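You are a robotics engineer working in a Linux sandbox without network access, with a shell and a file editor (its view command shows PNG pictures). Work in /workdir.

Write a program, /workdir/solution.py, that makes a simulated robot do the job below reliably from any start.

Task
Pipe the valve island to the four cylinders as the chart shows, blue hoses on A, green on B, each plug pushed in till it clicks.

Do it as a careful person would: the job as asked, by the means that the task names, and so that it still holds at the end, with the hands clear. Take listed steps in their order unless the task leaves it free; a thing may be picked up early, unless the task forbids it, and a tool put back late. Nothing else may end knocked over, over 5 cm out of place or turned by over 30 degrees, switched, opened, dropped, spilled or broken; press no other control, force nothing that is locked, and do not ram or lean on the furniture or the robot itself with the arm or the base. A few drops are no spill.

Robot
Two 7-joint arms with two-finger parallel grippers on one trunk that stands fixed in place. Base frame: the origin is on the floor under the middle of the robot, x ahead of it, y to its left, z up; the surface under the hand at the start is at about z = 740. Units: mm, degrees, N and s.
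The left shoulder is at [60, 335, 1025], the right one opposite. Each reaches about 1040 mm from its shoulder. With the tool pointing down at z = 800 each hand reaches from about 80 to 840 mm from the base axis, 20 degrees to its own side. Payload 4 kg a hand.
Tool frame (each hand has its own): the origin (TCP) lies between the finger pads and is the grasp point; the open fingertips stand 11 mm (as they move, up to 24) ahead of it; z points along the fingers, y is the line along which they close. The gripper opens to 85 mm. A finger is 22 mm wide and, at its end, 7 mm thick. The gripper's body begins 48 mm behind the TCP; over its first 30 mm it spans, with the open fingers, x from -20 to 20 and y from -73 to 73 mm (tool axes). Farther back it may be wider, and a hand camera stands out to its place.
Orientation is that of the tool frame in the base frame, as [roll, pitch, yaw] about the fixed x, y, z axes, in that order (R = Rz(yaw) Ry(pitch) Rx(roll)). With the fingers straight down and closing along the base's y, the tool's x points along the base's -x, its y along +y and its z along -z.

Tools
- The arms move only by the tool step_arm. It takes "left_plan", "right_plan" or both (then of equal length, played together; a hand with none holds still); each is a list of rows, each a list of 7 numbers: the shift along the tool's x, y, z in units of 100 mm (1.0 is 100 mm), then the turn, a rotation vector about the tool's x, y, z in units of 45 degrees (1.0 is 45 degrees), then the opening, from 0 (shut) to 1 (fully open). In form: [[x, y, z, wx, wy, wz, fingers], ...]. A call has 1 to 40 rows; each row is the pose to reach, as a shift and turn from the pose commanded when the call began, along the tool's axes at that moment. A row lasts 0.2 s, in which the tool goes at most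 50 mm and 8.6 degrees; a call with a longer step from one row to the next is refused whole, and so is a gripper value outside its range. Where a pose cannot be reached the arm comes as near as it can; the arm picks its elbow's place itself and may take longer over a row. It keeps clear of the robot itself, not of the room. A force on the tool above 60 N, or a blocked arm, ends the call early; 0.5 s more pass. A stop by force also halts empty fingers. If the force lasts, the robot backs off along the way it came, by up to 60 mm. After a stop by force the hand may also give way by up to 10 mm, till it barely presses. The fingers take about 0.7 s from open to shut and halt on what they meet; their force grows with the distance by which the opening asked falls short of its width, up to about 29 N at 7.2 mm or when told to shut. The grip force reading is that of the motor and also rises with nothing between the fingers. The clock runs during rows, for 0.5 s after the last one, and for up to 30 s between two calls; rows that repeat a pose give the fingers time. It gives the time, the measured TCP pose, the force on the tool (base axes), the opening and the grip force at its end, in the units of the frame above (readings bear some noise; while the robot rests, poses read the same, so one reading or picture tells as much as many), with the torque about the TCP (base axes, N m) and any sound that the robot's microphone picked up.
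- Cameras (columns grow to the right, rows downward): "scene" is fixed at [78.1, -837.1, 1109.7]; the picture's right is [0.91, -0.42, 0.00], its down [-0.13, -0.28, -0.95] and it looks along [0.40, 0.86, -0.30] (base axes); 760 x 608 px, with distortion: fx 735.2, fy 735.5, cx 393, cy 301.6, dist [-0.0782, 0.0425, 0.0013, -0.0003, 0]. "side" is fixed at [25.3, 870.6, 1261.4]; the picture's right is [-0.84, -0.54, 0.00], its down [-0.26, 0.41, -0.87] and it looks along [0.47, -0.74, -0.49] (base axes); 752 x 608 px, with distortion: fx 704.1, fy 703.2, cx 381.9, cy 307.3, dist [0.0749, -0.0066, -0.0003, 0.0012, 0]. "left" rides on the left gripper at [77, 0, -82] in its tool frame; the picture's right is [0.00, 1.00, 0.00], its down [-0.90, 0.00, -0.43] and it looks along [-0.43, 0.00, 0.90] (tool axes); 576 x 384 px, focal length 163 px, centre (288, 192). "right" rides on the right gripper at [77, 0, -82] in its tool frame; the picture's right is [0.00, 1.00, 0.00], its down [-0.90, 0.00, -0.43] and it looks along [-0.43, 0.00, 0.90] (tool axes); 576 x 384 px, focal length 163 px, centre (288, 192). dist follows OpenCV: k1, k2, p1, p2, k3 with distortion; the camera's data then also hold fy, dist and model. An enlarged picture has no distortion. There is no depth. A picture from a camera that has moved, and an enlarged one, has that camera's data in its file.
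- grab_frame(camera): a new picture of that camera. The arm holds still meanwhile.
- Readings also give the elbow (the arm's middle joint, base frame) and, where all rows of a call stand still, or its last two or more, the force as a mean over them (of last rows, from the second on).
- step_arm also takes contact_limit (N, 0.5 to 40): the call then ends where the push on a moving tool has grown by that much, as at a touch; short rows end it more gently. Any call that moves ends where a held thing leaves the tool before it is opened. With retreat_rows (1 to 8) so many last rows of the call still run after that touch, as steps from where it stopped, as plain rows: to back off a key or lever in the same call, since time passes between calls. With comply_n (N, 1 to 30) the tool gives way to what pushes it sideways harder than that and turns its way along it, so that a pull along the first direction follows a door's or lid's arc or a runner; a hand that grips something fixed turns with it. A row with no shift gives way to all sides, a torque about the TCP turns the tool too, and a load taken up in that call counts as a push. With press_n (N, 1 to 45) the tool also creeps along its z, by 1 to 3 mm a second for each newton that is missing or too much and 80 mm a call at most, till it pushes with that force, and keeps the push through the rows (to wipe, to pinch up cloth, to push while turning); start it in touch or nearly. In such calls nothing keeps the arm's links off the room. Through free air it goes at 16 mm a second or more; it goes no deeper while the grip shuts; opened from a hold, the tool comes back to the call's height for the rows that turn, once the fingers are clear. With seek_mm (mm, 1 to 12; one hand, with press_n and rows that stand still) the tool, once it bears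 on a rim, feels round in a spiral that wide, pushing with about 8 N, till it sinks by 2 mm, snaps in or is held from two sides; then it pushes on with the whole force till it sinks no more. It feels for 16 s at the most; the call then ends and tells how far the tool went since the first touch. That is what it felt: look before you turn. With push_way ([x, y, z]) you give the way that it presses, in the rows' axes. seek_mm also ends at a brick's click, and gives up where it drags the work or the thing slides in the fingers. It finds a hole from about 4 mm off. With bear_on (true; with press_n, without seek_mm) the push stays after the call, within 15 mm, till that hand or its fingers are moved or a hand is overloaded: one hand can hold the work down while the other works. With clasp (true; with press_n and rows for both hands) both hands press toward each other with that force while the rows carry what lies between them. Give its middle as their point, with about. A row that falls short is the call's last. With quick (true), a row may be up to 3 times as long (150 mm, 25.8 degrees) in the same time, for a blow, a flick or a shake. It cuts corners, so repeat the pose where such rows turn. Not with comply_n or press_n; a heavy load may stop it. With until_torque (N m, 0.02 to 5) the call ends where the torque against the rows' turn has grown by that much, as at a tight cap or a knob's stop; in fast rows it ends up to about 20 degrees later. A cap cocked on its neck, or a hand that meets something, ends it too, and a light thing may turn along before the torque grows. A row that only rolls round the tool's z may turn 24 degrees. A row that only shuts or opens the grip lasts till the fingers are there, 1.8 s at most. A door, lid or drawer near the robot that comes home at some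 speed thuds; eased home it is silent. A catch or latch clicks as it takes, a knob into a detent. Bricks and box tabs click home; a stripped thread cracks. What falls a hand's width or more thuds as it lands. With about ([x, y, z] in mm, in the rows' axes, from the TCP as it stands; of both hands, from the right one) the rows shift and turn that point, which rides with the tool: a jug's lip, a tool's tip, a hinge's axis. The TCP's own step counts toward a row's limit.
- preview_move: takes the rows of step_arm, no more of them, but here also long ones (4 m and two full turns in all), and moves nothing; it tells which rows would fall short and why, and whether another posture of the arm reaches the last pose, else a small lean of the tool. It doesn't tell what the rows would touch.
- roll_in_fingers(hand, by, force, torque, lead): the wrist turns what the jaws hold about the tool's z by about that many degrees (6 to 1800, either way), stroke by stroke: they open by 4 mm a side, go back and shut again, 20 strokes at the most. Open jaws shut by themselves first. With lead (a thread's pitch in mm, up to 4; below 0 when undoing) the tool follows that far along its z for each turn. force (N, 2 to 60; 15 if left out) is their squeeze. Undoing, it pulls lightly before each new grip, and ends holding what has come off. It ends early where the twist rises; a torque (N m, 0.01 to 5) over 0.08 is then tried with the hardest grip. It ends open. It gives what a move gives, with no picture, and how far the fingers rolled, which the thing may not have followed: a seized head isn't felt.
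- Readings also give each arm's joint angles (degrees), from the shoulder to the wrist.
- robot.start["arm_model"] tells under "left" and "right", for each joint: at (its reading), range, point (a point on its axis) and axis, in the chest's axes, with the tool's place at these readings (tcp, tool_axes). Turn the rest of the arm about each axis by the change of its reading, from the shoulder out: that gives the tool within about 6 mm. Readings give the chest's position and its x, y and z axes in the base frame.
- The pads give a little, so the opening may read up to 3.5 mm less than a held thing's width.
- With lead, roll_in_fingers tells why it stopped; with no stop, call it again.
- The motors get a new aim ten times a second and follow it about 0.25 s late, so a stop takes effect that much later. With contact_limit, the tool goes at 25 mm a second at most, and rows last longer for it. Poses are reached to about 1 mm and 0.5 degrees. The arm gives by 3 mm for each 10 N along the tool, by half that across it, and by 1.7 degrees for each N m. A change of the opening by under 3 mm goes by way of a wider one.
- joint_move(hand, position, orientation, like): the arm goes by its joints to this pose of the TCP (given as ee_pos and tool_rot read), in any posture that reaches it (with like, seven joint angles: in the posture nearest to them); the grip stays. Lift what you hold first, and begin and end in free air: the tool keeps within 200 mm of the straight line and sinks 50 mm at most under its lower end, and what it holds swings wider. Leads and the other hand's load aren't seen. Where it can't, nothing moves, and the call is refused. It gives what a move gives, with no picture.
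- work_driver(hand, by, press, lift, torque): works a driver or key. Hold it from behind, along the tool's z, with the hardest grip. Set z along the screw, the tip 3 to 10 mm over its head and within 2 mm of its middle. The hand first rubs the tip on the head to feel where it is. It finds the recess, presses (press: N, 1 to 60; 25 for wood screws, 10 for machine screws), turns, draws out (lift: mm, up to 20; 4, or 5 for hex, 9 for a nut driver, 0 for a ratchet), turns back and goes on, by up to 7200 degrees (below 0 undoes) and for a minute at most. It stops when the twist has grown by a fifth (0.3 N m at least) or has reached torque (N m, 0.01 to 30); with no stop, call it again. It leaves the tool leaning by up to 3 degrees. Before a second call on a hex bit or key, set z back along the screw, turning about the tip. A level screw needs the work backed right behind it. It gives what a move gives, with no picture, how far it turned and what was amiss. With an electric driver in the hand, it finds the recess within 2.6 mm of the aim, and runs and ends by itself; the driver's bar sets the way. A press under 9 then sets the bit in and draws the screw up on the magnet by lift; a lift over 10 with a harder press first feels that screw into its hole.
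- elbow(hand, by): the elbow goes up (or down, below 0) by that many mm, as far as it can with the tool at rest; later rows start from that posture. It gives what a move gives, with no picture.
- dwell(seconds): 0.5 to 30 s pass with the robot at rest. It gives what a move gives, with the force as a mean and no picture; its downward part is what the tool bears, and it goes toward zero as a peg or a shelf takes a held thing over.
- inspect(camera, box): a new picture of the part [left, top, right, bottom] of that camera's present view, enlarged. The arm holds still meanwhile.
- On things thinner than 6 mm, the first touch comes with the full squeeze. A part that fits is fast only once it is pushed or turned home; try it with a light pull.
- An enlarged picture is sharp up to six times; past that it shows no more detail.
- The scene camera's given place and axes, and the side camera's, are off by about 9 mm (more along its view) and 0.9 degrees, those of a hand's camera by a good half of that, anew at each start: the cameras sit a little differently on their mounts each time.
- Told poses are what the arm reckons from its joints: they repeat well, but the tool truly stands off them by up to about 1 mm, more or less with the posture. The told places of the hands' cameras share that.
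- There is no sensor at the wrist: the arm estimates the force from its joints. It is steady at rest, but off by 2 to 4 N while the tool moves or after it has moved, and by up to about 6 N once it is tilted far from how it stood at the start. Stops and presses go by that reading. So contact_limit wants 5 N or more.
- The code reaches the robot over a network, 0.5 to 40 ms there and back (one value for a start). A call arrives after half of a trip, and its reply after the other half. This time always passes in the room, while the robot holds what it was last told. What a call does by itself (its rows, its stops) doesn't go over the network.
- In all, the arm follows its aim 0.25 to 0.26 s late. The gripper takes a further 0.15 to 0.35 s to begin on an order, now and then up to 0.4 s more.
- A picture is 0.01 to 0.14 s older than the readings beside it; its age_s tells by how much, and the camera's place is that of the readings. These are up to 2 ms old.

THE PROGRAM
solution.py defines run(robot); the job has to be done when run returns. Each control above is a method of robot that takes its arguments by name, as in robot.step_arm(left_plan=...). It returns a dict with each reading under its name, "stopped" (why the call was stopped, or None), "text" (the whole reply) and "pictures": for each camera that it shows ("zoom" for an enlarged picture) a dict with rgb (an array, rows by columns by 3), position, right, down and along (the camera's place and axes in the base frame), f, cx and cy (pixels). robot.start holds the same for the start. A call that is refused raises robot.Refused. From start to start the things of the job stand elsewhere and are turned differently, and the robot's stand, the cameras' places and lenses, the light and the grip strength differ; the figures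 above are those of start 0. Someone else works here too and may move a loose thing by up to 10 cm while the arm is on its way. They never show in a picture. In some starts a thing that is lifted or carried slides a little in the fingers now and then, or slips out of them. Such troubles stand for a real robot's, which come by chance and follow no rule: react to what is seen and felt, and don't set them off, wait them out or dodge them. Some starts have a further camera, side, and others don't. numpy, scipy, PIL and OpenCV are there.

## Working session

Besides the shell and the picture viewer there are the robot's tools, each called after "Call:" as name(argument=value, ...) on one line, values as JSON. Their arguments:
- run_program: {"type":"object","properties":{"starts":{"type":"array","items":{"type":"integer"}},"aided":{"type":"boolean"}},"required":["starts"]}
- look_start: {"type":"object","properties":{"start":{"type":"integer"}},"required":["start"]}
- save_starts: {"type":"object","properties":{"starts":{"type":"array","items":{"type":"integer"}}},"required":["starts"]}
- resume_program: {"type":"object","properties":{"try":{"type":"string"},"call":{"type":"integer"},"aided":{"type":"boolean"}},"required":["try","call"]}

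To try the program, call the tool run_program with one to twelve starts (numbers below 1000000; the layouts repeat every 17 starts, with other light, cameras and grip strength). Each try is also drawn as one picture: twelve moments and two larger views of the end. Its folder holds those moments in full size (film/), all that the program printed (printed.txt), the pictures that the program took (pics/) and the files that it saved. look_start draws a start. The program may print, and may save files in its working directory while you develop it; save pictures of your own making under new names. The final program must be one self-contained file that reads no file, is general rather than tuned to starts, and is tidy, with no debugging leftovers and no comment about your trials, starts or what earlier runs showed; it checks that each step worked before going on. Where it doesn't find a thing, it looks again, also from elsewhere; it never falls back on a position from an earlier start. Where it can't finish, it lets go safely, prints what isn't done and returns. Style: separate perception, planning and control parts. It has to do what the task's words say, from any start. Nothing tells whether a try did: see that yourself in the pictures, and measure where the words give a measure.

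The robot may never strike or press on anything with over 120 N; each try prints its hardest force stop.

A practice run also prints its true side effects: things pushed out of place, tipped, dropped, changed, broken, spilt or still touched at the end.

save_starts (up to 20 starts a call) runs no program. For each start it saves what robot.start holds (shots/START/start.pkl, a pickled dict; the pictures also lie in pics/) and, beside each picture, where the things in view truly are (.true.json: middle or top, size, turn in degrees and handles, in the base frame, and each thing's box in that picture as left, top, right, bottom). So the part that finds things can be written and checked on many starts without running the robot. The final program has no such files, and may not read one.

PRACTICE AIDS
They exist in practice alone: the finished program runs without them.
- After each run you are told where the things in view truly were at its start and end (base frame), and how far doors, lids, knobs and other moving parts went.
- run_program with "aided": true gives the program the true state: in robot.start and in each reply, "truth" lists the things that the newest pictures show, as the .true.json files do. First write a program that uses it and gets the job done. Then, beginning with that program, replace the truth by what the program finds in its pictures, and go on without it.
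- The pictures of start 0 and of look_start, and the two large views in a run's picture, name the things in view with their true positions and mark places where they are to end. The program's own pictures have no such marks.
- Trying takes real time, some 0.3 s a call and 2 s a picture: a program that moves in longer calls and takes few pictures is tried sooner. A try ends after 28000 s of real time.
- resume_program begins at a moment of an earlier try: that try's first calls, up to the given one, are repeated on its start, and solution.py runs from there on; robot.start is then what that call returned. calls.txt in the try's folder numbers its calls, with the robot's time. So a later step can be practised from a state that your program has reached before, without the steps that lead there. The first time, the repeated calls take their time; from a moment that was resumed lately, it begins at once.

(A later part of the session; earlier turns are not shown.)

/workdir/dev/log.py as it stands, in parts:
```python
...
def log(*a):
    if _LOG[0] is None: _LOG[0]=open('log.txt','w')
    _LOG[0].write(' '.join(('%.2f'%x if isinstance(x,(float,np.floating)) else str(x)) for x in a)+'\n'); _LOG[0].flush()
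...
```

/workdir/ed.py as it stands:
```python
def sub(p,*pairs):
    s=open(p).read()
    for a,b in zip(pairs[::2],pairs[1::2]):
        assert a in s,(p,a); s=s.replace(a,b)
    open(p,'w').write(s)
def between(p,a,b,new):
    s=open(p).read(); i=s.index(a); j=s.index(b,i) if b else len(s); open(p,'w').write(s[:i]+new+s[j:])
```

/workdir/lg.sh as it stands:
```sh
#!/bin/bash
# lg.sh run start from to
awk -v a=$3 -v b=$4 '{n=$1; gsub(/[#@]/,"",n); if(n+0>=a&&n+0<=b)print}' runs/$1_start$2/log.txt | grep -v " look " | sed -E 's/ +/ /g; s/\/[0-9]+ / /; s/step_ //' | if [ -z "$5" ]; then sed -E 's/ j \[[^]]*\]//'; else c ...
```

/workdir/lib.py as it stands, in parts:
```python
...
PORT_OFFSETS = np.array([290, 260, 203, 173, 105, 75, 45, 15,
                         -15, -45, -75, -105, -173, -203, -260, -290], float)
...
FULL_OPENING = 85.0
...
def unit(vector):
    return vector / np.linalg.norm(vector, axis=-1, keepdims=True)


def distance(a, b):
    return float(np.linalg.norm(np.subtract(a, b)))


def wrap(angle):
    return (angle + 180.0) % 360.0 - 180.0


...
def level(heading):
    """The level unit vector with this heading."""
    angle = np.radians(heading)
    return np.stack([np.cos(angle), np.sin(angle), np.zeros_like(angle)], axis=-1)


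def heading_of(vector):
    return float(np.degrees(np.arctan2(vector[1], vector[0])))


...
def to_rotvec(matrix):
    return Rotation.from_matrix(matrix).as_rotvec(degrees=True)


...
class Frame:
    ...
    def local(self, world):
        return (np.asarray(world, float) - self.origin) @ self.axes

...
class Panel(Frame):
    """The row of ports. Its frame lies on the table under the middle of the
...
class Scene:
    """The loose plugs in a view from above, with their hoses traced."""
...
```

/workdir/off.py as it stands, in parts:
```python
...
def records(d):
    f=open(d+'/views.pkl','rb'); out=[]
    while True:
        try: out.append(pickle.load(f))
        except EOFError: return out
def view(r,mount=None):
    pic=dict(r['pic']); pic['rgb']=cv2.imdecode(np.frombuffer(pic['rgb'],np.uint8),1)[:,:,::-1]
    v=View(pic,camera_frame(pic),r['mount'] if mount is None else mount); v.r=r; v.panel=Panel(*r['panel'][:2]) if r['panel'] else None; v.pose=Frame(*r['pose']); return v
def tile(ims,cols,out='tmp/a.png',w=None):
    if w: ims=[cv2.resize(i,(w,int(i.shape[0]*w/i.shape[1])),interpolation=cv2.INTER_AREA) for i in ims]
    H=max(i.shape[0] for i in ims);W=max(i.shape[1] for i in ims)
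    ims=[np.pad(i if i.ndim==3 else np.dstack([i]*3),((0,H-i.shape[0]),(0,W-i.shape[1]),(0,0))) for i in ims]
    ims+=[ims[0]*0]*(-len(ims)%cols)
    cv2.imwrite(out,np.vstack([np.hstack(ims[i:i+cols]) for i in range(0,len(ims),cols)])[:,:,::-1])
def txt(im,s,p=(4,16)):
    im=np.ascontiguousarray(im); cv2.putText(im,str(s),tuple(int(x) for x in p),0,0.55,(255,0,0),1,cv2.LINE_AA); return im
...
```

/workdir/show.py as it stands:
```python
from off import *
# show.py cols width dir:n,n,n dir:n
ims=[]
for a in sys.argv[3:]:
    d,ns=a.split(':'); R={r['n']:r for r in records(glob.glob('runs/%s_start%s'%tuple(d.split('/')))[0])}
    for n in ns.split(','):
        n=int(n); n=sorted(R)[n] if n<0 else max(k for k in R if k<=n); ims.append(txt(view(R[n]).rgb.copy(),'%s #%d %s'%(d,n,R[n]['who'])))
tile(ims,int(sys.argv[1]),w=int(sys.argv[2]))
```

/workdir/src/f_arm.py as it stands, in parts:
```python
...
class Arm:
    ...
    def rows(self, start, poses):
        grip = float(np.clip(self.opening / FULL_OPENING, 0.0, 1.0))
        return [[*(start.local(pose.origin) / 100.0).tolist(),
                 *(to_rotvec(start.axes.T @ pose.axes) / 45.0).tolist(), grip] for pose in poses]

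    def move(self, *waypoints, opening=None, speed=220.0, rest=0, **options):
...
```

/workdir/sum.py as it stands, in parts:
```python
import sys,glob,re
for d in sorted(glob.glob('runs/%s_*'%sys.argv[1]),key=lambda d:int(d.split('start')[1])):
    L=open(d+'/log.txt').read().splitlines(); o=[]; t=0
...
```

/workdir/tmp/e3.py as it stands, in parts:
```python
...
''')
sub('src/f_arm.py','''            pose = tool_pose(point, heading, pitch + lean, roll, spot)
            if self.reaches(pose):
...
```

View /workdir/tmp/a.png

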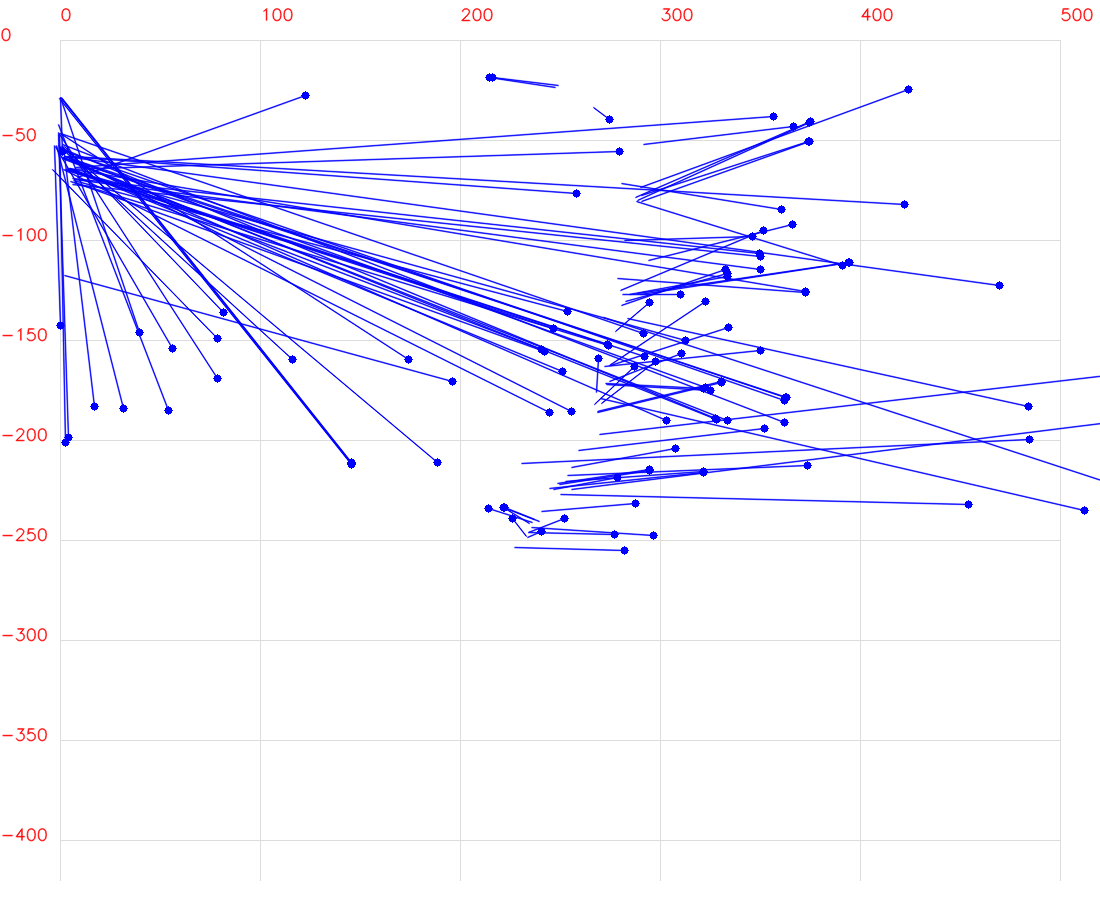

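```bash
cd /workdir; cat > t9.py <<'E'
from off import *
import re
from multiprocessing import Pool
def one(d):
    rows=[]
    R={r['n']:r for r in records(d)}
    L=open(d+'/log.txt').read().splitlines(); start=None; pend=None
    for l in L:
        w=l.split()
        if not l.startswith('@') or len(w[0])<2: continue
        n=int(w[0][1:])
        if w[1]=='choose_end':
            if pend:
                m=re.search(r'\((\S+)<(\S+) (\S+) ',l); n0,p,port=pend
                v=view(R[n0]); sc=Scene(v,v.panel); pl=min(sc.plugs,key=lambda q:distance(v.panel.local(q.origin)[:2],p))
                rows.append((d[5:],n,port,p,v.panel.local(pl.tube[-1])[:2],np.array([float(m.group(2)),float(m.group(3))]),'?' in m.group(1),pl.mate is not None,v.panel.local(pl.tube)))
            start=pend=None
        if w[1]=='choose_start':
            m=re.search(r'<(\S+) (\S+) .*,(\d+)\)',l); start=m and (n,np.array([float(m.group(1)),float(m.group(2))]),int(m.group(3)))
        if w[1]=='seat' and w[2]=='True' and start: pend=start; start=None
    return rows
rows=sum(Pool(4).map(one,sorted(glob.glob('runs/01[0134]_*'))),[])
pickle.dump(rows,open('tmp/far.pkl','wb'))
im=np.full((900,1200,3),255,np.uint8); P=lambda y,x:(int(60+2*y),int(-2*x+40))
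for x in range(0,-420,-50): cv2.line(im,P(0,x),P(500,x),(220,220,220)); im=txt(im,x,(0,P(0,x)[1]))
for y in range(0,501,100): cv2.line(im,P(y,0),P(y,-420),(220,220,220)); im=txt(im,y,(P(y,0)[0],20))
for d,n,port,near,far,after,hid,mate,_ in rows:
    s=np.sign(far[1]-PORT_OFFSETS[port]); y0=PORT_OFFSETS[port]
    c=(255,0,0) if after[0]<-265 else (0,0,255)
    cv2.line(im,P(s*(far[1]-y0),far[0]),P(s*(after[1]-y0),after[0]),c,1,cv2.LINE_AA); cv2.circle(im,P(s*(far[1]-y0),far[0]),4,c,-1)
    if after[0]<-255: print(d,n,port,near,far,after,hid,mate)
tile([im],1,w=900); print(len(rows),sum(r[5][0]<-265 for r in rows))
E
python3 t9.py
```

```text
011_start3 288 5 [-236.    10.3] [-255.   355.2] [-259.3  318.3] False True
011_start6 510 11 [-158.3   88.4] [-225.4 -247.7] [-261.6 -335.7] False True
013_start21 507 11 [ -46. -232.] [-286.5 -316. ] [-363.2 -208.4] True False
013_start22 442 8 [  50.  -354.3] [-233.3 -482.9] [-309.  -154.6] True True
013_start28 551 11 [-212.    57.9] [-248.6 -282.2] [-380.4 -130.9] True True
013_start28 708 10 [-74.4 104.6] [-224.9 -219.5] [-341.3 -219. ] True True
013_start31 509 11 [-214.6 -134.8] [-228.1 -395.1] [-353.7 -178.6] True True
014_start45 517 11 [-212.8   58.4] [-250.5 -282.2] [-380.9 -112.6] True True
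202 6
```

View /workdir/tmp/a.png

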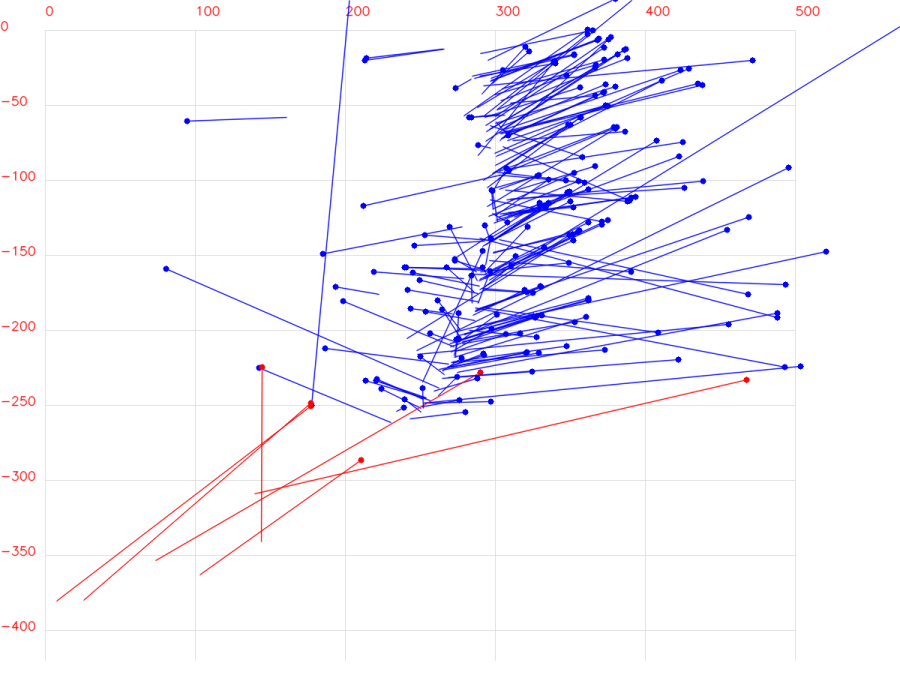

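```bash
cd /workdir; cat > t10.py <<'E'
from off import *
R={r['n']:r for r in records('runs/'+sys.argv[1].replace('/','_start'))}
for n in map(int,sys.argv[3:]):
    r=R[n]; T=r['truth']; T=T['things'] if isinstance(T,dict) else T; P=Panel(*r['panel'])
    for t in T:
        if sys.argv[2] in t['name']: print(n,t['name'],P.local(t['centre']),t.get('foot_top_z'),np.round(P.local(t['corners'])).astype(int).tolist() if 'corners' in t else (t['yaw'],t['tilt']))
E
python3 t10.py 014/37 'blue air' 507 523 546 | cut -c1-200; ls runs/014_start37/pics | tail -60 | head -20
```

```text
507 blue air hose [-107.1  157.    30.1] None [[-159, 185, 17], [-160, 139, 16], [-28, 106, 46], [-28, 205, 45]]
507 blue air hose [-84.1 168.   33.1] None [[-78, 275, 37], [-87, 69, 32], [-28, 46, 45], [-28, 291, 46]]
507 blue air hose [-195.  -240.     3.1] None [[-215, -405, 7], [-215, -405, 7], [-201, -75, 7], [-201, -75, 7]]
523 blue air hose [-107.1  157.    30.1] None [[-159, 185, 17], [-160, 139, 16], [-28, 106, 46], [-28, 205, 45]]
523 blue air hose [-84.1 168.   33.1] None [[-78, 275, 37], [-87, 69, 32], [-28, 46, 45], [-28, 291, 46]]
523 blue air hose [-164.  -183.    12.1] None [[-228, -333, 7], [-228, -333, 7], [-54, -74, 36], [-77, -75, 27]]
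546 blue air hose [-107.1  157.    30.1] None [[-159, 185, 17], [-160, 139, 16], [-28, 106, 46], [-28, 205, 45]]
546 blue air hose [-84.1 168.   33.1] None [[-78, 275, 37], [-87, 69, 32], [-28, 46, 45], [-28, 291, 46]]
546 blue air hose [-158.  -168.    22.1] None [[-258, -293, 7], [-258, -293, 7], [-47, -74, 26], [-47, -74, 26]]
805_zoom.json
805_zoom.png
808_zoom.json
808_zoom.png
811_zoom.json
811_zoom.png
814_zoom.json
814_zoom.png
817_zoom.json
817_zoom.png
821_zoom.json
821_zoom.png
824_zoom.json
824_zoom.png
827_zoom.json
827_zoom.png
830_zoom.json
830_zoom.png
833_zoom.json
833_zoom.png
```

```bash
cd /workdir; ./lg.sh 014 46 145 182 | grep '^@' | cut -c1-180; grep -n " seat \|shift_hose True" runs/014_start46/log.txt | cut -d: -f2 | tr '\n' ';'; python3 show.py 3 560 014/46:64,150,153,156,159,294
```

```text
@145 look_over #145 
@145 choose_start (g<-17.5 -62.7 6.5 h-87.5 p0.0>,5) 
@151 examine (g<-18.8 -59.4 6.5 h-88.9 p-0.0>,#148) 
@151 plan_shift Shift(g<-64.7 296.8 6.5 h99.1 p0.0> r8 -> <-153.9 447.0 9.0 h106.6 p0.0>) 
@160 examine (None,None) 
@160 shift_hose False 
@160 plan_shift Shift(g<-64.7 296.8 6.5 h99.1 p0.0> r8 -> <-153.9 447.0 9.0 h106.6 p0.0>) 
@169 examine (None,None) 
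@169 shift_hose False 
@169 plan_shift Shift(g<-64.7 296.8 6.5 h99.1 p0.0> r8 -> <-153.9 447.0 9.0 h106.6 p0.0>) 
@178 examine (None,None) 
@178 shift_hose False 
@181 look_over #181 
@181 choose_start (g<-17.2 -62.6 6.5 h-88.3 p0.0>,5) 
@89 seat True 7;@116 shift_hose True ;@142 seat True 1;@312 seat True 6;@338 seat True 0;@544 seat True 4;@570 seat True 2;@885 seat True 3;@909 shift_hose True ;@933 seat False 5;@968 shift_hose True ;@990 shift_hose True ;@1016 seat True 5;@1051 seat True 9;@1072 shift_hose True ;@1098 seat True 15;@1124 seat True 8;@1151 seat True 14;@1178 seat True 11;@1204 seat True 13;@1230 seat True 10;@1256 seat True 12;
```

```bash
cd /workdir; ./lg.sh 014 46 147 160 j | cut -c1-220; python3 show.py 3 560 014/46:145,148,573,888,950,993; ./lg.sh 014 46 886 1016 | grep '^@' | grep -v look_over | cut -c1-170
```

```text
 #147 l t235 [619.4 -98.7 864.7] [180 0 92] F [-0.5 0.8 -1.2] g 20.70 j [ 29 76 -71 22 -113 -96 38] 
 #150 l t236 [616. -19.1 862.1] [180 0 91] F [-0.4 -0.2 -0.7] g 20.70 j [ 14 72 -73 47 -114 -91 31] 
@151 examine (g<-18.8 -59.4 6.5 h-88.9 p-0.0>,#148) 
@151 plan_shift Shift(g<-64.7 296.8 6.5 h99.1 p0.0> r8 -> <-153.9 447.0 9.0 h106.6 p0.0>) 
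 #152 preview hort: row 2 (row 2: joint 6, 7 at its end (1 is at the shoulder); short by 28.0 mm and 36.0 degrees; another
 #153 preview hort: row 2 (row 2: joint 6, 7 at its end (1 is at the shoulder); short by 33.0 mm and 39.0 degrees; another
 #154 preview hort: row 2 (row 2: joint 7 at its end (1 is at the shoulder); short by 25.0 mm and 31.0 degrees; another po
 #155 preview hort: row 2 (row 2: joint 6, 7 at its end (1 is at the shoulder); short by 31.0 mm and 37.0 degrees; another
 #156 preview hort: row 2 (row 2: joint 6, 7 at its end (1 is at the shoulder); short by 37.0 mm and 42.0 degrees; another
 #157 preview hort: row 2 (row 2: joint 7 at its end (1 is at the shoulder); short by 26.0 mm and 31.0 degrees; another po
 #158 preview hort: row 2 (row 2: joint 7 at its end (1 is at the shoulder); short by 28.0 mm and 36.0 degrees; another po
 #159 preview hort: row 2 (row 2: joint 6, 7 at its end (1 is at the shoulder); short by 37.0 mm and 44.0 degrees; another
 #160 preview hort: row 2 (row 2: joint 7 at its end (1 is at the shoulder); short by 18.0 mm and 22.0 degrees; another po
@160 examine (None,None) 
@160 shift_hose False 
@160 plan_shift Shift(g<-64.7 296.8 6.5 h99.1 p0.0> r8 -> <-153.9 447.0 9.0 h106.6 p0.0>) 
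@888 free_ends ((-10.14,g<-12.6 -92.3 6.5 h-61.5 p0.0>)) 
@888 choose_end (g<-12.6 -92.3 6.5 h-61.5 p0.0>,True) 
@897 examine (g<-15.2 -90.2 6.5 h-59.3 p-0.0>,#894) 
@897 plan_shift Shift(g<-47.1 -30.3 3.0 h-69.0 p-0.0> r3 -> <-96.7 -41.8 4.5 h-76.5 p-0.0>) 
@900 find_tube g<-48.0 -30.6 3.0 h-71.0 p-0.0> 
@905 take True (4.40,[-0.5 0.2 0.4],in 0,roll 10 pitch -0)
@909 shift_hose True 
@912 free_ends ((-13.76,g<-82.2 -104.6 6.5 h-60.0 p0.0>)) 
@912 choose_end (g<-82.2 -104.6 6.5 h-60.0 p0.0>,True) 
@918 examine (g<-83.5 -101.6 7.5 h-61.4 p-8.1>,#915) 
@924 take True (13.30,[ 0.4 -0.4 -0.8],in 30,roll 0 pitch -8)
@933 take_plug g<2.5 -0.0 18.9 h-180.0 p0.1> 
@933 seat False 5
@933 plan_shift Shift(g<-85.0 -99.0 7.9 h-61.4 p-8.1> r8 -> <-62.6 -119.8 9.0 h-83.9 p-0.0>) 
@946 check_ports 5:None 
@949 free_ends ((-8.66,g<-74.0 -106.0 6.5 h-62.0 p0.0>)) 
@949 choose_end (g<-74.0 -106.0 6.5 h-62.0 p0.0>,True) 
@955 examine (g<-74.9 -103.1 6.5 h-61.7 p-0.0>,#952) 
@955 plan_shift Shift(g<-111.7 1.2 3.0 h-82.0 p-0.0> r3 -> <-119.5 30.2 4.5 h-82.0 p-0.0>) 
@958 find_tube g<-111.7 1.2 3.0 h-88.0 p-0.0> 
@964 take True (4.40,[ 0.9 -0.1 -0.7],in -18,roll 0 pitch -0)
@968 shift_hose True 
@971 free_ends ((-12.75,g<-96.8 -81.0 6.5 h-71.2 p0.0>)) 
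@971 choose_end (g<-96.8 -81.0 6.5 h-71.2 p0.0>,True) 
@977 examine (g<-99.0 -79.0 6.5 h-69.1 p-0.0>,#974) 
@977 plan_shift Shift(g<-122.4 -15.6 3.0 h-75.0 p-0.0> r3 -> <-173.6 -12.8 4.5 h-82.5 p-0.0>) 
@980 find_tube g<-122.4 -15.6 3.0 h-79.0 p-0.0> 
@986 take True (4.40,[ 0.6 -0.1 -0. ],in -18,roll 0 pitch -0)
@990 shift_hose True 
@993 free_ends ((-12.32,g<-166.2 -80.6 6.5 h-78.5 p0.0>)) 
@993 choose_end (g<-166.2 -80.6 6.5 h-78.5 p0.0>,True) 
@999 examine (g<-167.1 -78.1 6.5 h-77.5 p-0.0>,#996) 
@1004 take True (15.20,[0. 0.5 0.3],in 0,roll 0 pitch -0)
@1005 take_plug g<-2.8 0.0 17.8 h180.0 p0.0> 
@1009 line_up (g<-2.8 0.2 17.8 h-179.2 p-0.5>,<-0.2 75.0 45.8 h0.0 p0.0>) (g<-2.8 0.0 17.8 h180.0 p0.0>,5)
@1011 enter True 
@1014 push_home True 
@1016 seat True 5
```

View /workdir/tmp/a.png

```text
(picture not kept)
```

```bash
cd /workdir; python3 - <<'E'
from ed import *
sub('src/f_arm.py','''        grip = float(np.clip(self.opening / FULL_OPENING, 0.0, 1.0))
        return [[*(start.local(pose.origin) / 100.0).tolist(),
                 *(to_rotvec(start.axes.T @ pose.axes) / 45.0).tolist(), grip] for pose in poses]
''','''        """The poses as rows of a plan; a turn that passes half a circle keeps its sense."""
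        grip, turn, rows = np.clip(self.opening / FULL_OPENING, 0.0, 1.0), np.zeros(3), []
        for pose in poses:
            last, turn = turn, to_rotvec(start.axes.T @ pose.axes)
            if distance(last, turn) > 180.0:
                turn -= 360.0 * unit(turn + 1e-9)
            rows.append(np.r_[start.local(pose.origin) / 100.0, turn / 45.0, grip].tolist())
        return rows
''')
E
./lg.sh 014 50 62 490 | grep '^@\|left the' | grep -v 'look_over\|line_up\|enter\|push_home\|free_ends' | cut -c1-150
```

```text
@65 choose_start (g<-20.8 34.6 6.5 h-90.0 p0.0>,7) 
@71 examine (g<-19.7 36.5 6.5 h-91.4 p0.0>,#68) 
@71 plan_shift Shift(g<-20.8 37.6 6.5 h-90.0 p0.0> r8 -> <-64.3 49.1 9.0 h-90.0 p-0.0>) 
@77 examine (g<-19.6 36.7 6.5 h-91.3 p0.0>,#74) 
@77 shift_hose False 
@77 plan_shift Shift(g<-20.8 37.6 6.5 h-90.0 p0.0> r8 -> <-64.3 49.1 9.0 h-90.0 p-0.0>) 
@83 examine (g<-19.8 36.5 6.5 h-91.3 p0.0>,#80) 
@88 take True (13.10,[-0.3 -0.5 -0.4],in 0,roll 25 pitch 0)
 #89 l t122 [533. 80.8 813.3] [155 0 89] F [-0.3 -1.9 -0.5] g 0.00 stopped in row 2 (left hand): the held thing left the tool
@91 shift_hose True 
@94 choose_start (g<-44.7 139.4 6.5 h-105.4 p0.0>,7) 
@100 examine (g<-44.1 139.8 7.7 h-103.6 p-6.9>,#97) 
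@105 take True (15.10,[-0.3 -0.1 -0.5],in 0,roll 5 pitch -7)
@106 take_plug g<-2.7 0.0 19.2 h-180.0 p-0.0> 
@117 seat True 7
@120 choose_end (g<-37.1 307.1 6.5 h57.7 p0.0>,True) 
@126 examine (g<-36.6 305.5 6.5 h56.1 p-0.0>,#123) 
@132 take True (14.00,[-0.5 0.2 -0.2],in 18,roll -15 pitch -0)
@137 take_plug g<-3.6 -0.0 21.3 h-180.0 p-0.0> 
@148 seat True 1
@151 choose_start (g<-30.7 9.2 6.5 h-81.5 p0.0>,5) 
@157 examine (g<-30.0 12.2 6.5 h-84.3 p-0.0>,#154) 
@157 plan_shift Shift(g<-66.7 375.3 6.5 h91.5 p0.0> r8 -> <-234.2 385.6 9.0 h114.0 p0.0>) 
@163 examine (g<-66.9 376.2 6.5 h90.0 p-0.0>,#160) 
@168 take True (15.10,[-0.7 1. -3.5],in 0,roll 0 pitch -0)
 #169 l t245 [351.3 425.8 819.9] [-180 0 -66] F [-0.2 -1. -0.6] g 0.00 stopped in row 9 (left hand): the held thing left the tool
@171 shift_hose True 
@174 choose_start (b<-92.1 102.1 6.5 h-90.6 p0.0>,6) 
@180 examine (b<-93.0 103.1 6.5 h-89.7 p-0.0>,#177) 
@180 plan_shift Shift(b<-72.9 291.8 3.0 h89.4 p0.0> r3 -> <9.9 363.6 4.5 h74.4 p0.0>) 
@184 find_tube b<-70.9 291.8 3.0 h83.4 p0.0> 
@189 take True (4.00,[ 0.2 -0.2 -0.4],in 0,roll -5 pitch -0)
@193 shift_hose True 
@196 choose_start (b<-97.0 207.6 6.5 h-113.0 p0.0>,6) 
@202 examine (b<-93.4 206.2 6.5 h-119.5 p0.0>,#199) 
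@202 plan_shift Shift(b<2.6 340.7 3.0 h74.5 p0.0> r3 -> <-120.8 462.2 4.5 h119.5 p0.0>) 
@211 shift_hose False 
@211 plan_shift Shift(b<-5.5 477.2 3.0 h-80.5 p-0.0> r3 -> <-194.1 504.0 4.5 h-50.5 p-0.0>) 
@214 find_tube b<-5.0 477.3 3.0 h-76.5 p-0.0> 
@219 take True (4.30,[-0.1 0. -0.4],in 0,roll 0 pitch -0)
@223 shift_hose True 
@226 choose_start (b<-103.4 226.9 6.5 h-76.7 p0.0>,6) 
@232 examine (b<-101.9 226.7 6.5 h-73.4 p-0.0>,#229) 
@232 plan_shift Shift(b<-115.9 279.4 3.0 h-77.7 p-0.0> r3 -> <-157.5 262.2 4.5 h-77.7 p-0.0>) 
@235 find_tube b<-115.4 279.5 3.0 h-83.7 p-0.0> 
@241 take True (4.30,[-0.1 0.3 -0.4],in -18,roll 0 pitch -0)
@245 shift_hose True 
@248 choose_start (b<-246.9 16.5 6.5 h-97.0 p0.0>,6) 
@254 examine (b<-246.0 17.5 6.5 h-97.8 p-0.0>,#251) 
@259 take True (15.10,[ 0.1 -0.7 -0.2],in 0,roll 0 pitch -0)
@260 take_plug b<-3.5 0.0 18.3 h180.0 p0.0> 
@271 seat True 6
@274 choose_end (b<-209.4 323.0 6.5 h101.5 p0.0>,True) 
@280 examine (b<-209.5 321.3 6.5 h101.0 p-0.0>,#277) 
@280 plan_shift Shift(b<-202.4 281.8 3.0 h-79.1 p-0.0> r3 -> <-113.2 293.7 4.5 h-79.1 p-0.0>) 
@288 find_tube b<-201.0 282.1 3.0 h-77.1 p-0.0> 
@293 take True (6.50,[-0.9 -2.2 -3.3],in 0,roll 0 pitch -0)
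@297 shift_hose True 
@300 choose_end (b<-99.8 343.6 6.5 h80.0 p0.0>,True) 
@306 examine (b<-100.1 342.0 6.5 h78.5 p-0.0>,#303) 
@311 take True (15.10,[-0.3 -0. -0.7],in 0,roll 0 pitch -0)
@312 take_plug b<-2.6 0.0 18.8 h-180.0 p-0.0> 
@323 seat True 0
@326 choose_start (g<-95.3 51.9 6.5 h-73.0 p0.0>,5) 
@332 examine (g<-94.8 52.0 6.5 h-75.3 p-0.0>,#329) 
@332 plan_shift Shift(g<-124.4 241.1 3.0 h-72.0 p-0.0> r3 -> <-18.9 353.8 4.5 h-94.5 p-0.0>) 
@335 find_tube g<-124.9 241.0 3.0 h-70.0 p-0.0> 
@340 take True (3.60,[ 0.3 0.1 -0.5],in 0,roll 0 pitch -0)
@344 shift_hose True 
@347 choose_start (g<-90.1 189.3 6.5 h-119.0 p0.0>,5) 
@353 examine (g<-91.7 189.7 9.6 h-117.2 p-14.8>,#350) 
@353 plan_shift Shift(g<-5.4 333.1 3.0 h77.5 p0.0> r3 -> <-144.9 438.0 4.5 h115.0 p0.0>) 
@362 shift_hose False 
@362 plan_shift Shift(g<-1.7 360.8 3.0 h83.5 p0.0> r3 -> <24.2 375.8 4.5 h83.5 p0.0>) 
@371 shift_hose False 
@371 plan_shift Shift(g<1.4 388.6 3.0 h84.5 p0.0> r3 -> <27.4 403.7 4.5 h84.5 p0.0>) 
@380 shift_hose False 
@383 choose_start (g<-95.9 192.2 6.5 h-100.0 p0.0>,5) 
@389 examine (g<-91.8 189.9 10.1 h-117.0 p-15.2>,#386) 
@389 plan_shift Shift(g<-1.3 436.9 3.0 h-79.5 p-0.0> r3 -> <-165.2 520.7 4.5 h-49.5 p-0.0>) 
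@392 find_tube g<-7.7 435.7 3.0 h-87.5 p-0.0> 
@397 take True (4.00,[-0.2 0.2 0.5],in 0,roll 0 pitch -0)
@401 shift_hose True 
@404 choose_start (g<-67.7 263.3 6.5 h-65.3 p0.0>,5) 
@410 examine (g<-70.8 260.2 30.1 h-70.9 p-3.0>,#407) 
@416 take False (20.90,[ -10.4 0.2 -115.4],in 36,roll 15 pitch -3)
@416 take_plug None 
@419 choose_start (g<-61.6 268.2 6.5 h-69.5 p0.0>,5) 
@425 examine (g<-68.2 264.8 35.0 h-64.1 p-1.7>,#422) 
@433 take False (20.90,[ -0.1 0.1 -113.8],in -30,roll 0 pitch 18)
@433 take_plug None 
@436 choose_start (g<-67.1 229.3 6.5 h-77.6 p0.0>,5) 
@442 examine (g<-68.7 229.3 13.9 h-72.9 p-17.8>,#439) 
@448 take True (14.40,[ 0.1 0.5 -0.6],in 18,roll 5 pitch -8)
@449 take_plug g<-1.4 -0.0 18.9 h-179.1 p9.7> 
@461 seat True 5
@464 choose_end (g<-139.9 377.7 6.5 h90.0 p0.0>,True) 
@470 examine (g<-140.5 374.9 6.5 h92.4 p-0.0>,#467) 
@470 plan_shift Shift(g<-140.0 337.4 3.0 h89.9 p0.0> r3 -> <-96.5 325.8 4.5 h89.9 p0.0>) 
@473 find_tube g<-139.0 337.4 3.0 h89.9 p0.0> 
@479 take True (4.00,[0.9 0.3 0.2],in -24,roll 0 pitch -0)
@483 shift_hose True 
@486 choose_end (g<-94.7 375.3 6.5 h77.0 p0.0>,True) 
```

```bash
cd /workdir; python3 show.py 3 600 014/50:65,94,151,174,196,226,248,274,326,347,404,436
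```

```text
(no output)
```

View /workdir/tmp/a.png

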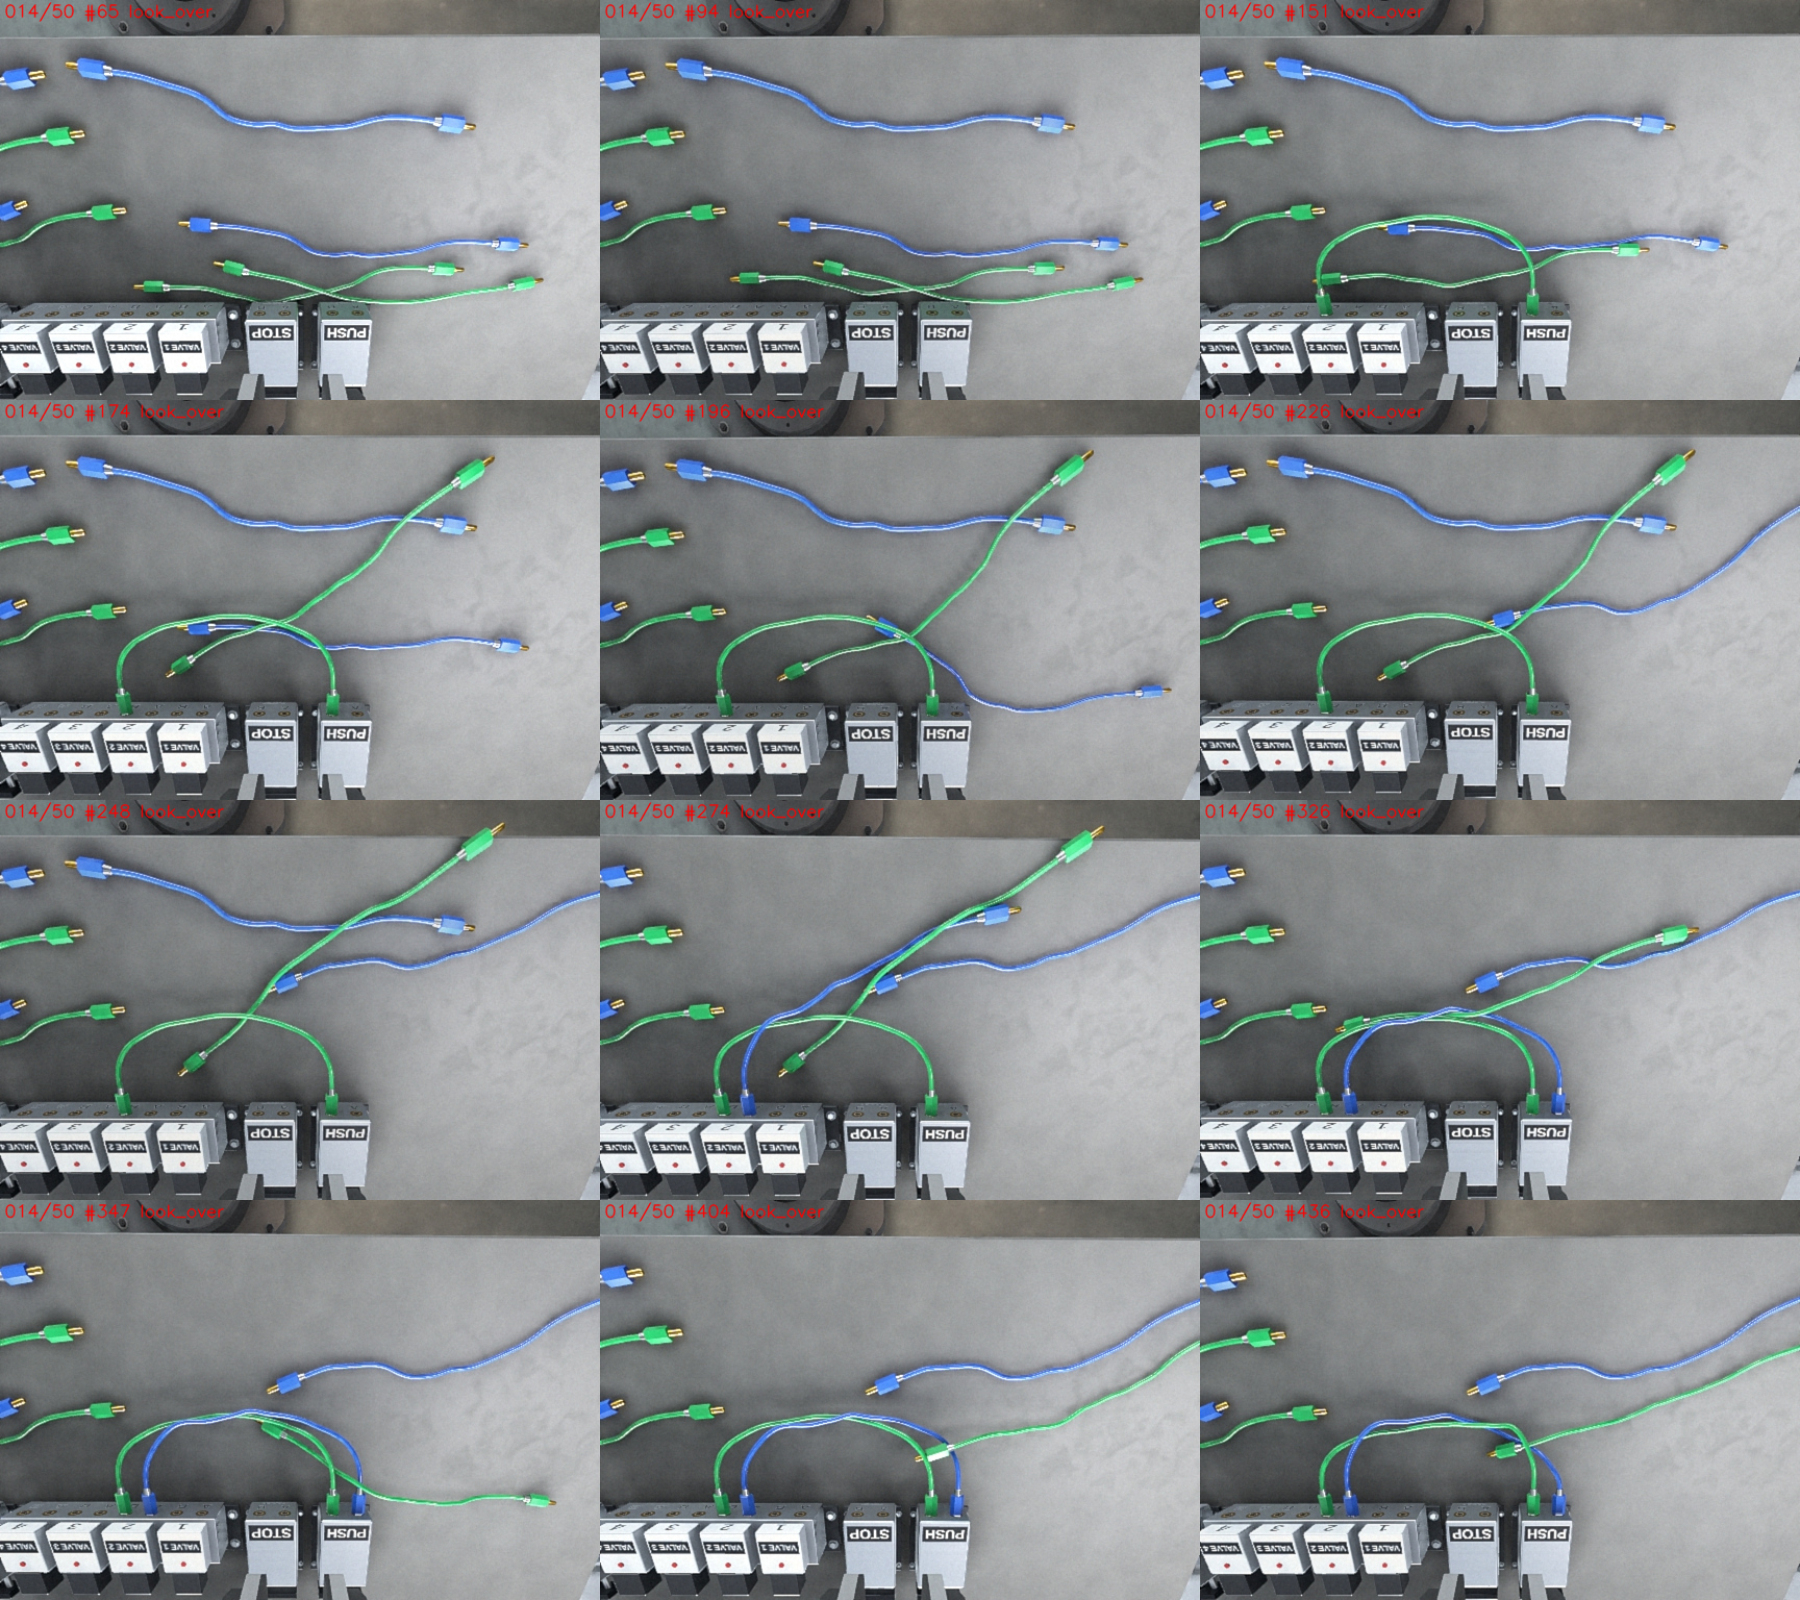

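```bash
cd /workdir; cat > t11.py <<'E'
from off import *
import re
F=r'<(\S+) (\S+) (\S+) h(\S+) p\S+>'
rows=[]
for d in sorted(glob.glob('runs/%s_*'%sys.argv[1])):
    L=open(d+'/log.txt').read().splitlines(); plug=sh=pend=None; stop=False
    for l in L:
        w=l.split()
        if 'left the tool' in l: stop=True
        if not l.startswith('@') or len(w[0])<2: continue
        if w[1] in('choose_start','choose_end'):
            m=re.search(F,l); plug=m and (w[1][7:],w[2][1],'?' in w[2][:3],np.array(m.groups(),float))
            if pend and plug and len(pend)==5: pend.append(plug)
        if w[1]=='plan_shift' and w[2]!='None':
            if pend and len(pend)==6: rows.append(pend+['again']); pend=None
            sh=np.array(re.findall(F,l),float); stop=False
        if w[1]=='take_plug' and pend and len(pend)==6: rows.append(pend+['took']); pend=None
        if w[1]=='shift_hose' and w[2]=='True': pend=[d[5:].replace('_start','/'),w[0],plug,sh,stop]
out=[]
for d,n,p,sh,stop,q,res in rows:
    if p[2] or q[2] or p[1]!=q[1]: continue
    h,g=sh; P=p[3]; turn=wrap(g[3]-h[3]); length=distance(h[:2],P[:2]); o=heading_of(h-P)+turn
    land=g[:2]-length*level(o)[:2]; B=np.array([level(o)[:2],level(o+90)[:2]]); a=B@(land-P[:2]); e=B@(q[3][:2]-land)
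    out.append((length,'%s%s %s L%3.0f turn%4.0f pull%4.0f across%4.0f | err along%4.0f across%4.0f  at %s %s %s'%(d,n,p[0][0],length,turn,*a,*e,np.round(P[:2]).astype(int),res,'SLIP'*stop)))
for _,s in sorted(out): print(s)
E
python3 t11.py '01[0134]'
```

```text
014/40@424 e L  3 turn   0 pull  12 across -43 | err along  -1 across  -6  at [-185 -308] took 
014/46@116 e L  3 turn  45 pull  -6 across-120 | err along  -0 across  -0  at [-33 301] took 
014/50@91 s L  3 turn   0 pull  11 across  44 | err along  93 across -20  at [-21  35] took SLIP
014/43@234 e L  3 turn   0 pull   6 across  60 | err along  -3 across -61  at [-139  335] again SLIP
013/19@196 e L 39 turn   0 pull   9 across  59 | err along   3 across  11  at [-185  332] took 
011/2@993 e L 40 turn  30 pull   4 across -45 | err along -15 across  33  at [-287 -166] took 
013/22@194 s L 40 turn   8 pull  11 across -44 | err along  -0 across   2  at [-198  108] took 
011/12@529 s L 40 turn   0 pull   9 across -90 | err along  -6 across  67  at [-125 -104] took 
014/50@483 e L 40 turn   0 pull  11 across  44 | err along  -9 across   2  at [-140  378] took 
011/12@137 e L 41 turn  45 pull  27 across-132 | err along  -4 across  -5  at [-23 214] took 
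011/11@957 e L 41 turn  30 pull   0 across -30 | err along   7 across  20  at [-249   31] again 
014/46@1072 e L 41 turn -22 pull  16 across  73 | err along  -8 across  -1  at [ -57 -352] took 
013/29@971 e L 41 turn -22 pull  15 across  73 | err along -15 across   0  at [ -56 -347] took 
014/41@402 e L 42 turn   8 pull  24 across -71 | err along   4 across -27  at [-166 -384] took 
014/50@297 e L 42 turn   0 pull   3 across  90 | err along  -5 across  22  at [-209  323] took 
011/16@109 e L 42 turn  15 pull  15 across -58 | err along  -1 across  -2  at [-49 325] took 
014/37@250 s L 42 turn  -8 pull  49 across  35 | err along   1 across   3  at [-216  -63] took 
013/22@488 e L 42 turn   0 pull  16 across -25 | err along -10 across  -8  at [-196 -303] took 
014/35@364 e L 43 turn -30 pull  11 across  74 | err along -11 across  -0  at [ -74 -327] took 
011/11@860 e L 43 turn  15 pull   6 across -29 | err along  -6 across  20  at [-256  -24] again 
014/44@463 e L 44 turn   0 pull   6 across -60 | err along   6 across -16  at [-194 -362] took 
011/11@981 e L 45 turn  30 pull   2 across -30 | err along   7 across  18  at [-239   39] again 
011/11@921 e L 45 turn  15 pull  30 across   0 | err along -10 across   5  at [-250   10] again 
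014/50@245 s L 54 turn   0 pull  -7 across  44 | err along-164 across 144  at [-103  227] took 
011/11@885 e L 57 turn  15 pull  30 across  -2 | err along   5 across  13  at [-246  -25] again 
014/46@990 e L 70 turn  -8 pull  14 across  58 | err along   3 across   9  at [-97 -81] took 
011/3@259 s L 70 turn   0 pull  68 across  31 | err along   1 across  -0  at [-217  -63] took 
013/29@888 e L 71 turn  -8 pull  13 across  58 | err along   3 across   4  at [-13 -93] took 
014/46@909 e L 71 turn  -8 pull   7 across  60 | err along   7 across  10  at [-13 -92] took 
013/22@411 s L 80 turn -22 pull  48 across 205 | err along  -1 across  -4  at [ -95 -208] took 
011/2@669 e L 97 turn   0 pull  28 across -11 | err along -16 across -17  at [-131 -347] took 
014/43@263 e L108 turn  22 pull   1 across -60 | err along  -2 across   2  at [-140  332] took 
013/21@323 s L109 turn -15 pull  60 across  -0 | err along-186 across-154  at [  -7 -263] again 
014/46@968 e L114 turn   0 pull  30 across  -2 | err along   1 across  15  at [ -74 -106] again 
013/25@241 e L152 turn   8 pull  -5 across  30 | err along  17 across   0  at [-216  323] took 
010/1@316 s L174 turn   0 pull -15 across -89 | err along -15 across -25  at [ -24 -120] again 
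011/12@109 e L177 turn -15 pull  75 across  -5 | err along  -1 across  51  at [-33 299] again 
013/25@193 s L182 turn  22 pull 105 across   0 | err along   3 across -20  at [-121  111] took 
014/50@193 s L191 turn -15 pull  90 across  -3 | err along   7 across  45  at [-92 102] again 
014/50@344 s L191 turn -22 pull 120 across  -2 | err along  15 across  30  at [-95  52] again 
011/11@255 s L193 turn  15 pull 180 across   0 | err along   2 across -18  at [-88  81] took 
010/2@144 s L218 turn   0 pull -21 across  72 | err along 405 across -76  at [-64  57] again 
014/43@176 s L246 turn   0 pull 135 across  11 | err along  -8 across  16  at [ -8 168] took 
013/22@545 s L247 turn   0 pull 180 across   2 | err along   0 across   8  at [-160  -47] took 
011/4@501 s L259 turn   0 pull 254 across  22 | err along  -2 across  10  at [ -14 -101] took 
011/0@423 s L261 turn -15 pull 180 across  -1 | err along   1 across  -2  at [-101  -83] took 
014/35@149 s L262 turn -22 pull  75 across   0 | err along   3 across  27  at [-94  87] took 
014/50@401 s L262 turn  30 pull  73 across  18 | err along  -7 across -57  at [-96 192] took 
013/21@344 s L263 turn -30 pull 105 across   0 | err along 114 across  97  at [-53 -69] took 
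014/44@83 s L274 turn  15 pull 165 across  -0 | err along  -2 across -10  at [-18  90] took 
014/50@223 s L285 turn  30 pull  25 across  37 | err along  -5 across -35  at [-97 208] again 
013/21@302 s L288 turn  -8 pull 150 across  -3 | err along   4 across  52  at [ -18 -102] again 
014/35@429 s L371 turn -30 pull 105 across   5 | err along  -3 across -57  at [-19  18] took 
```

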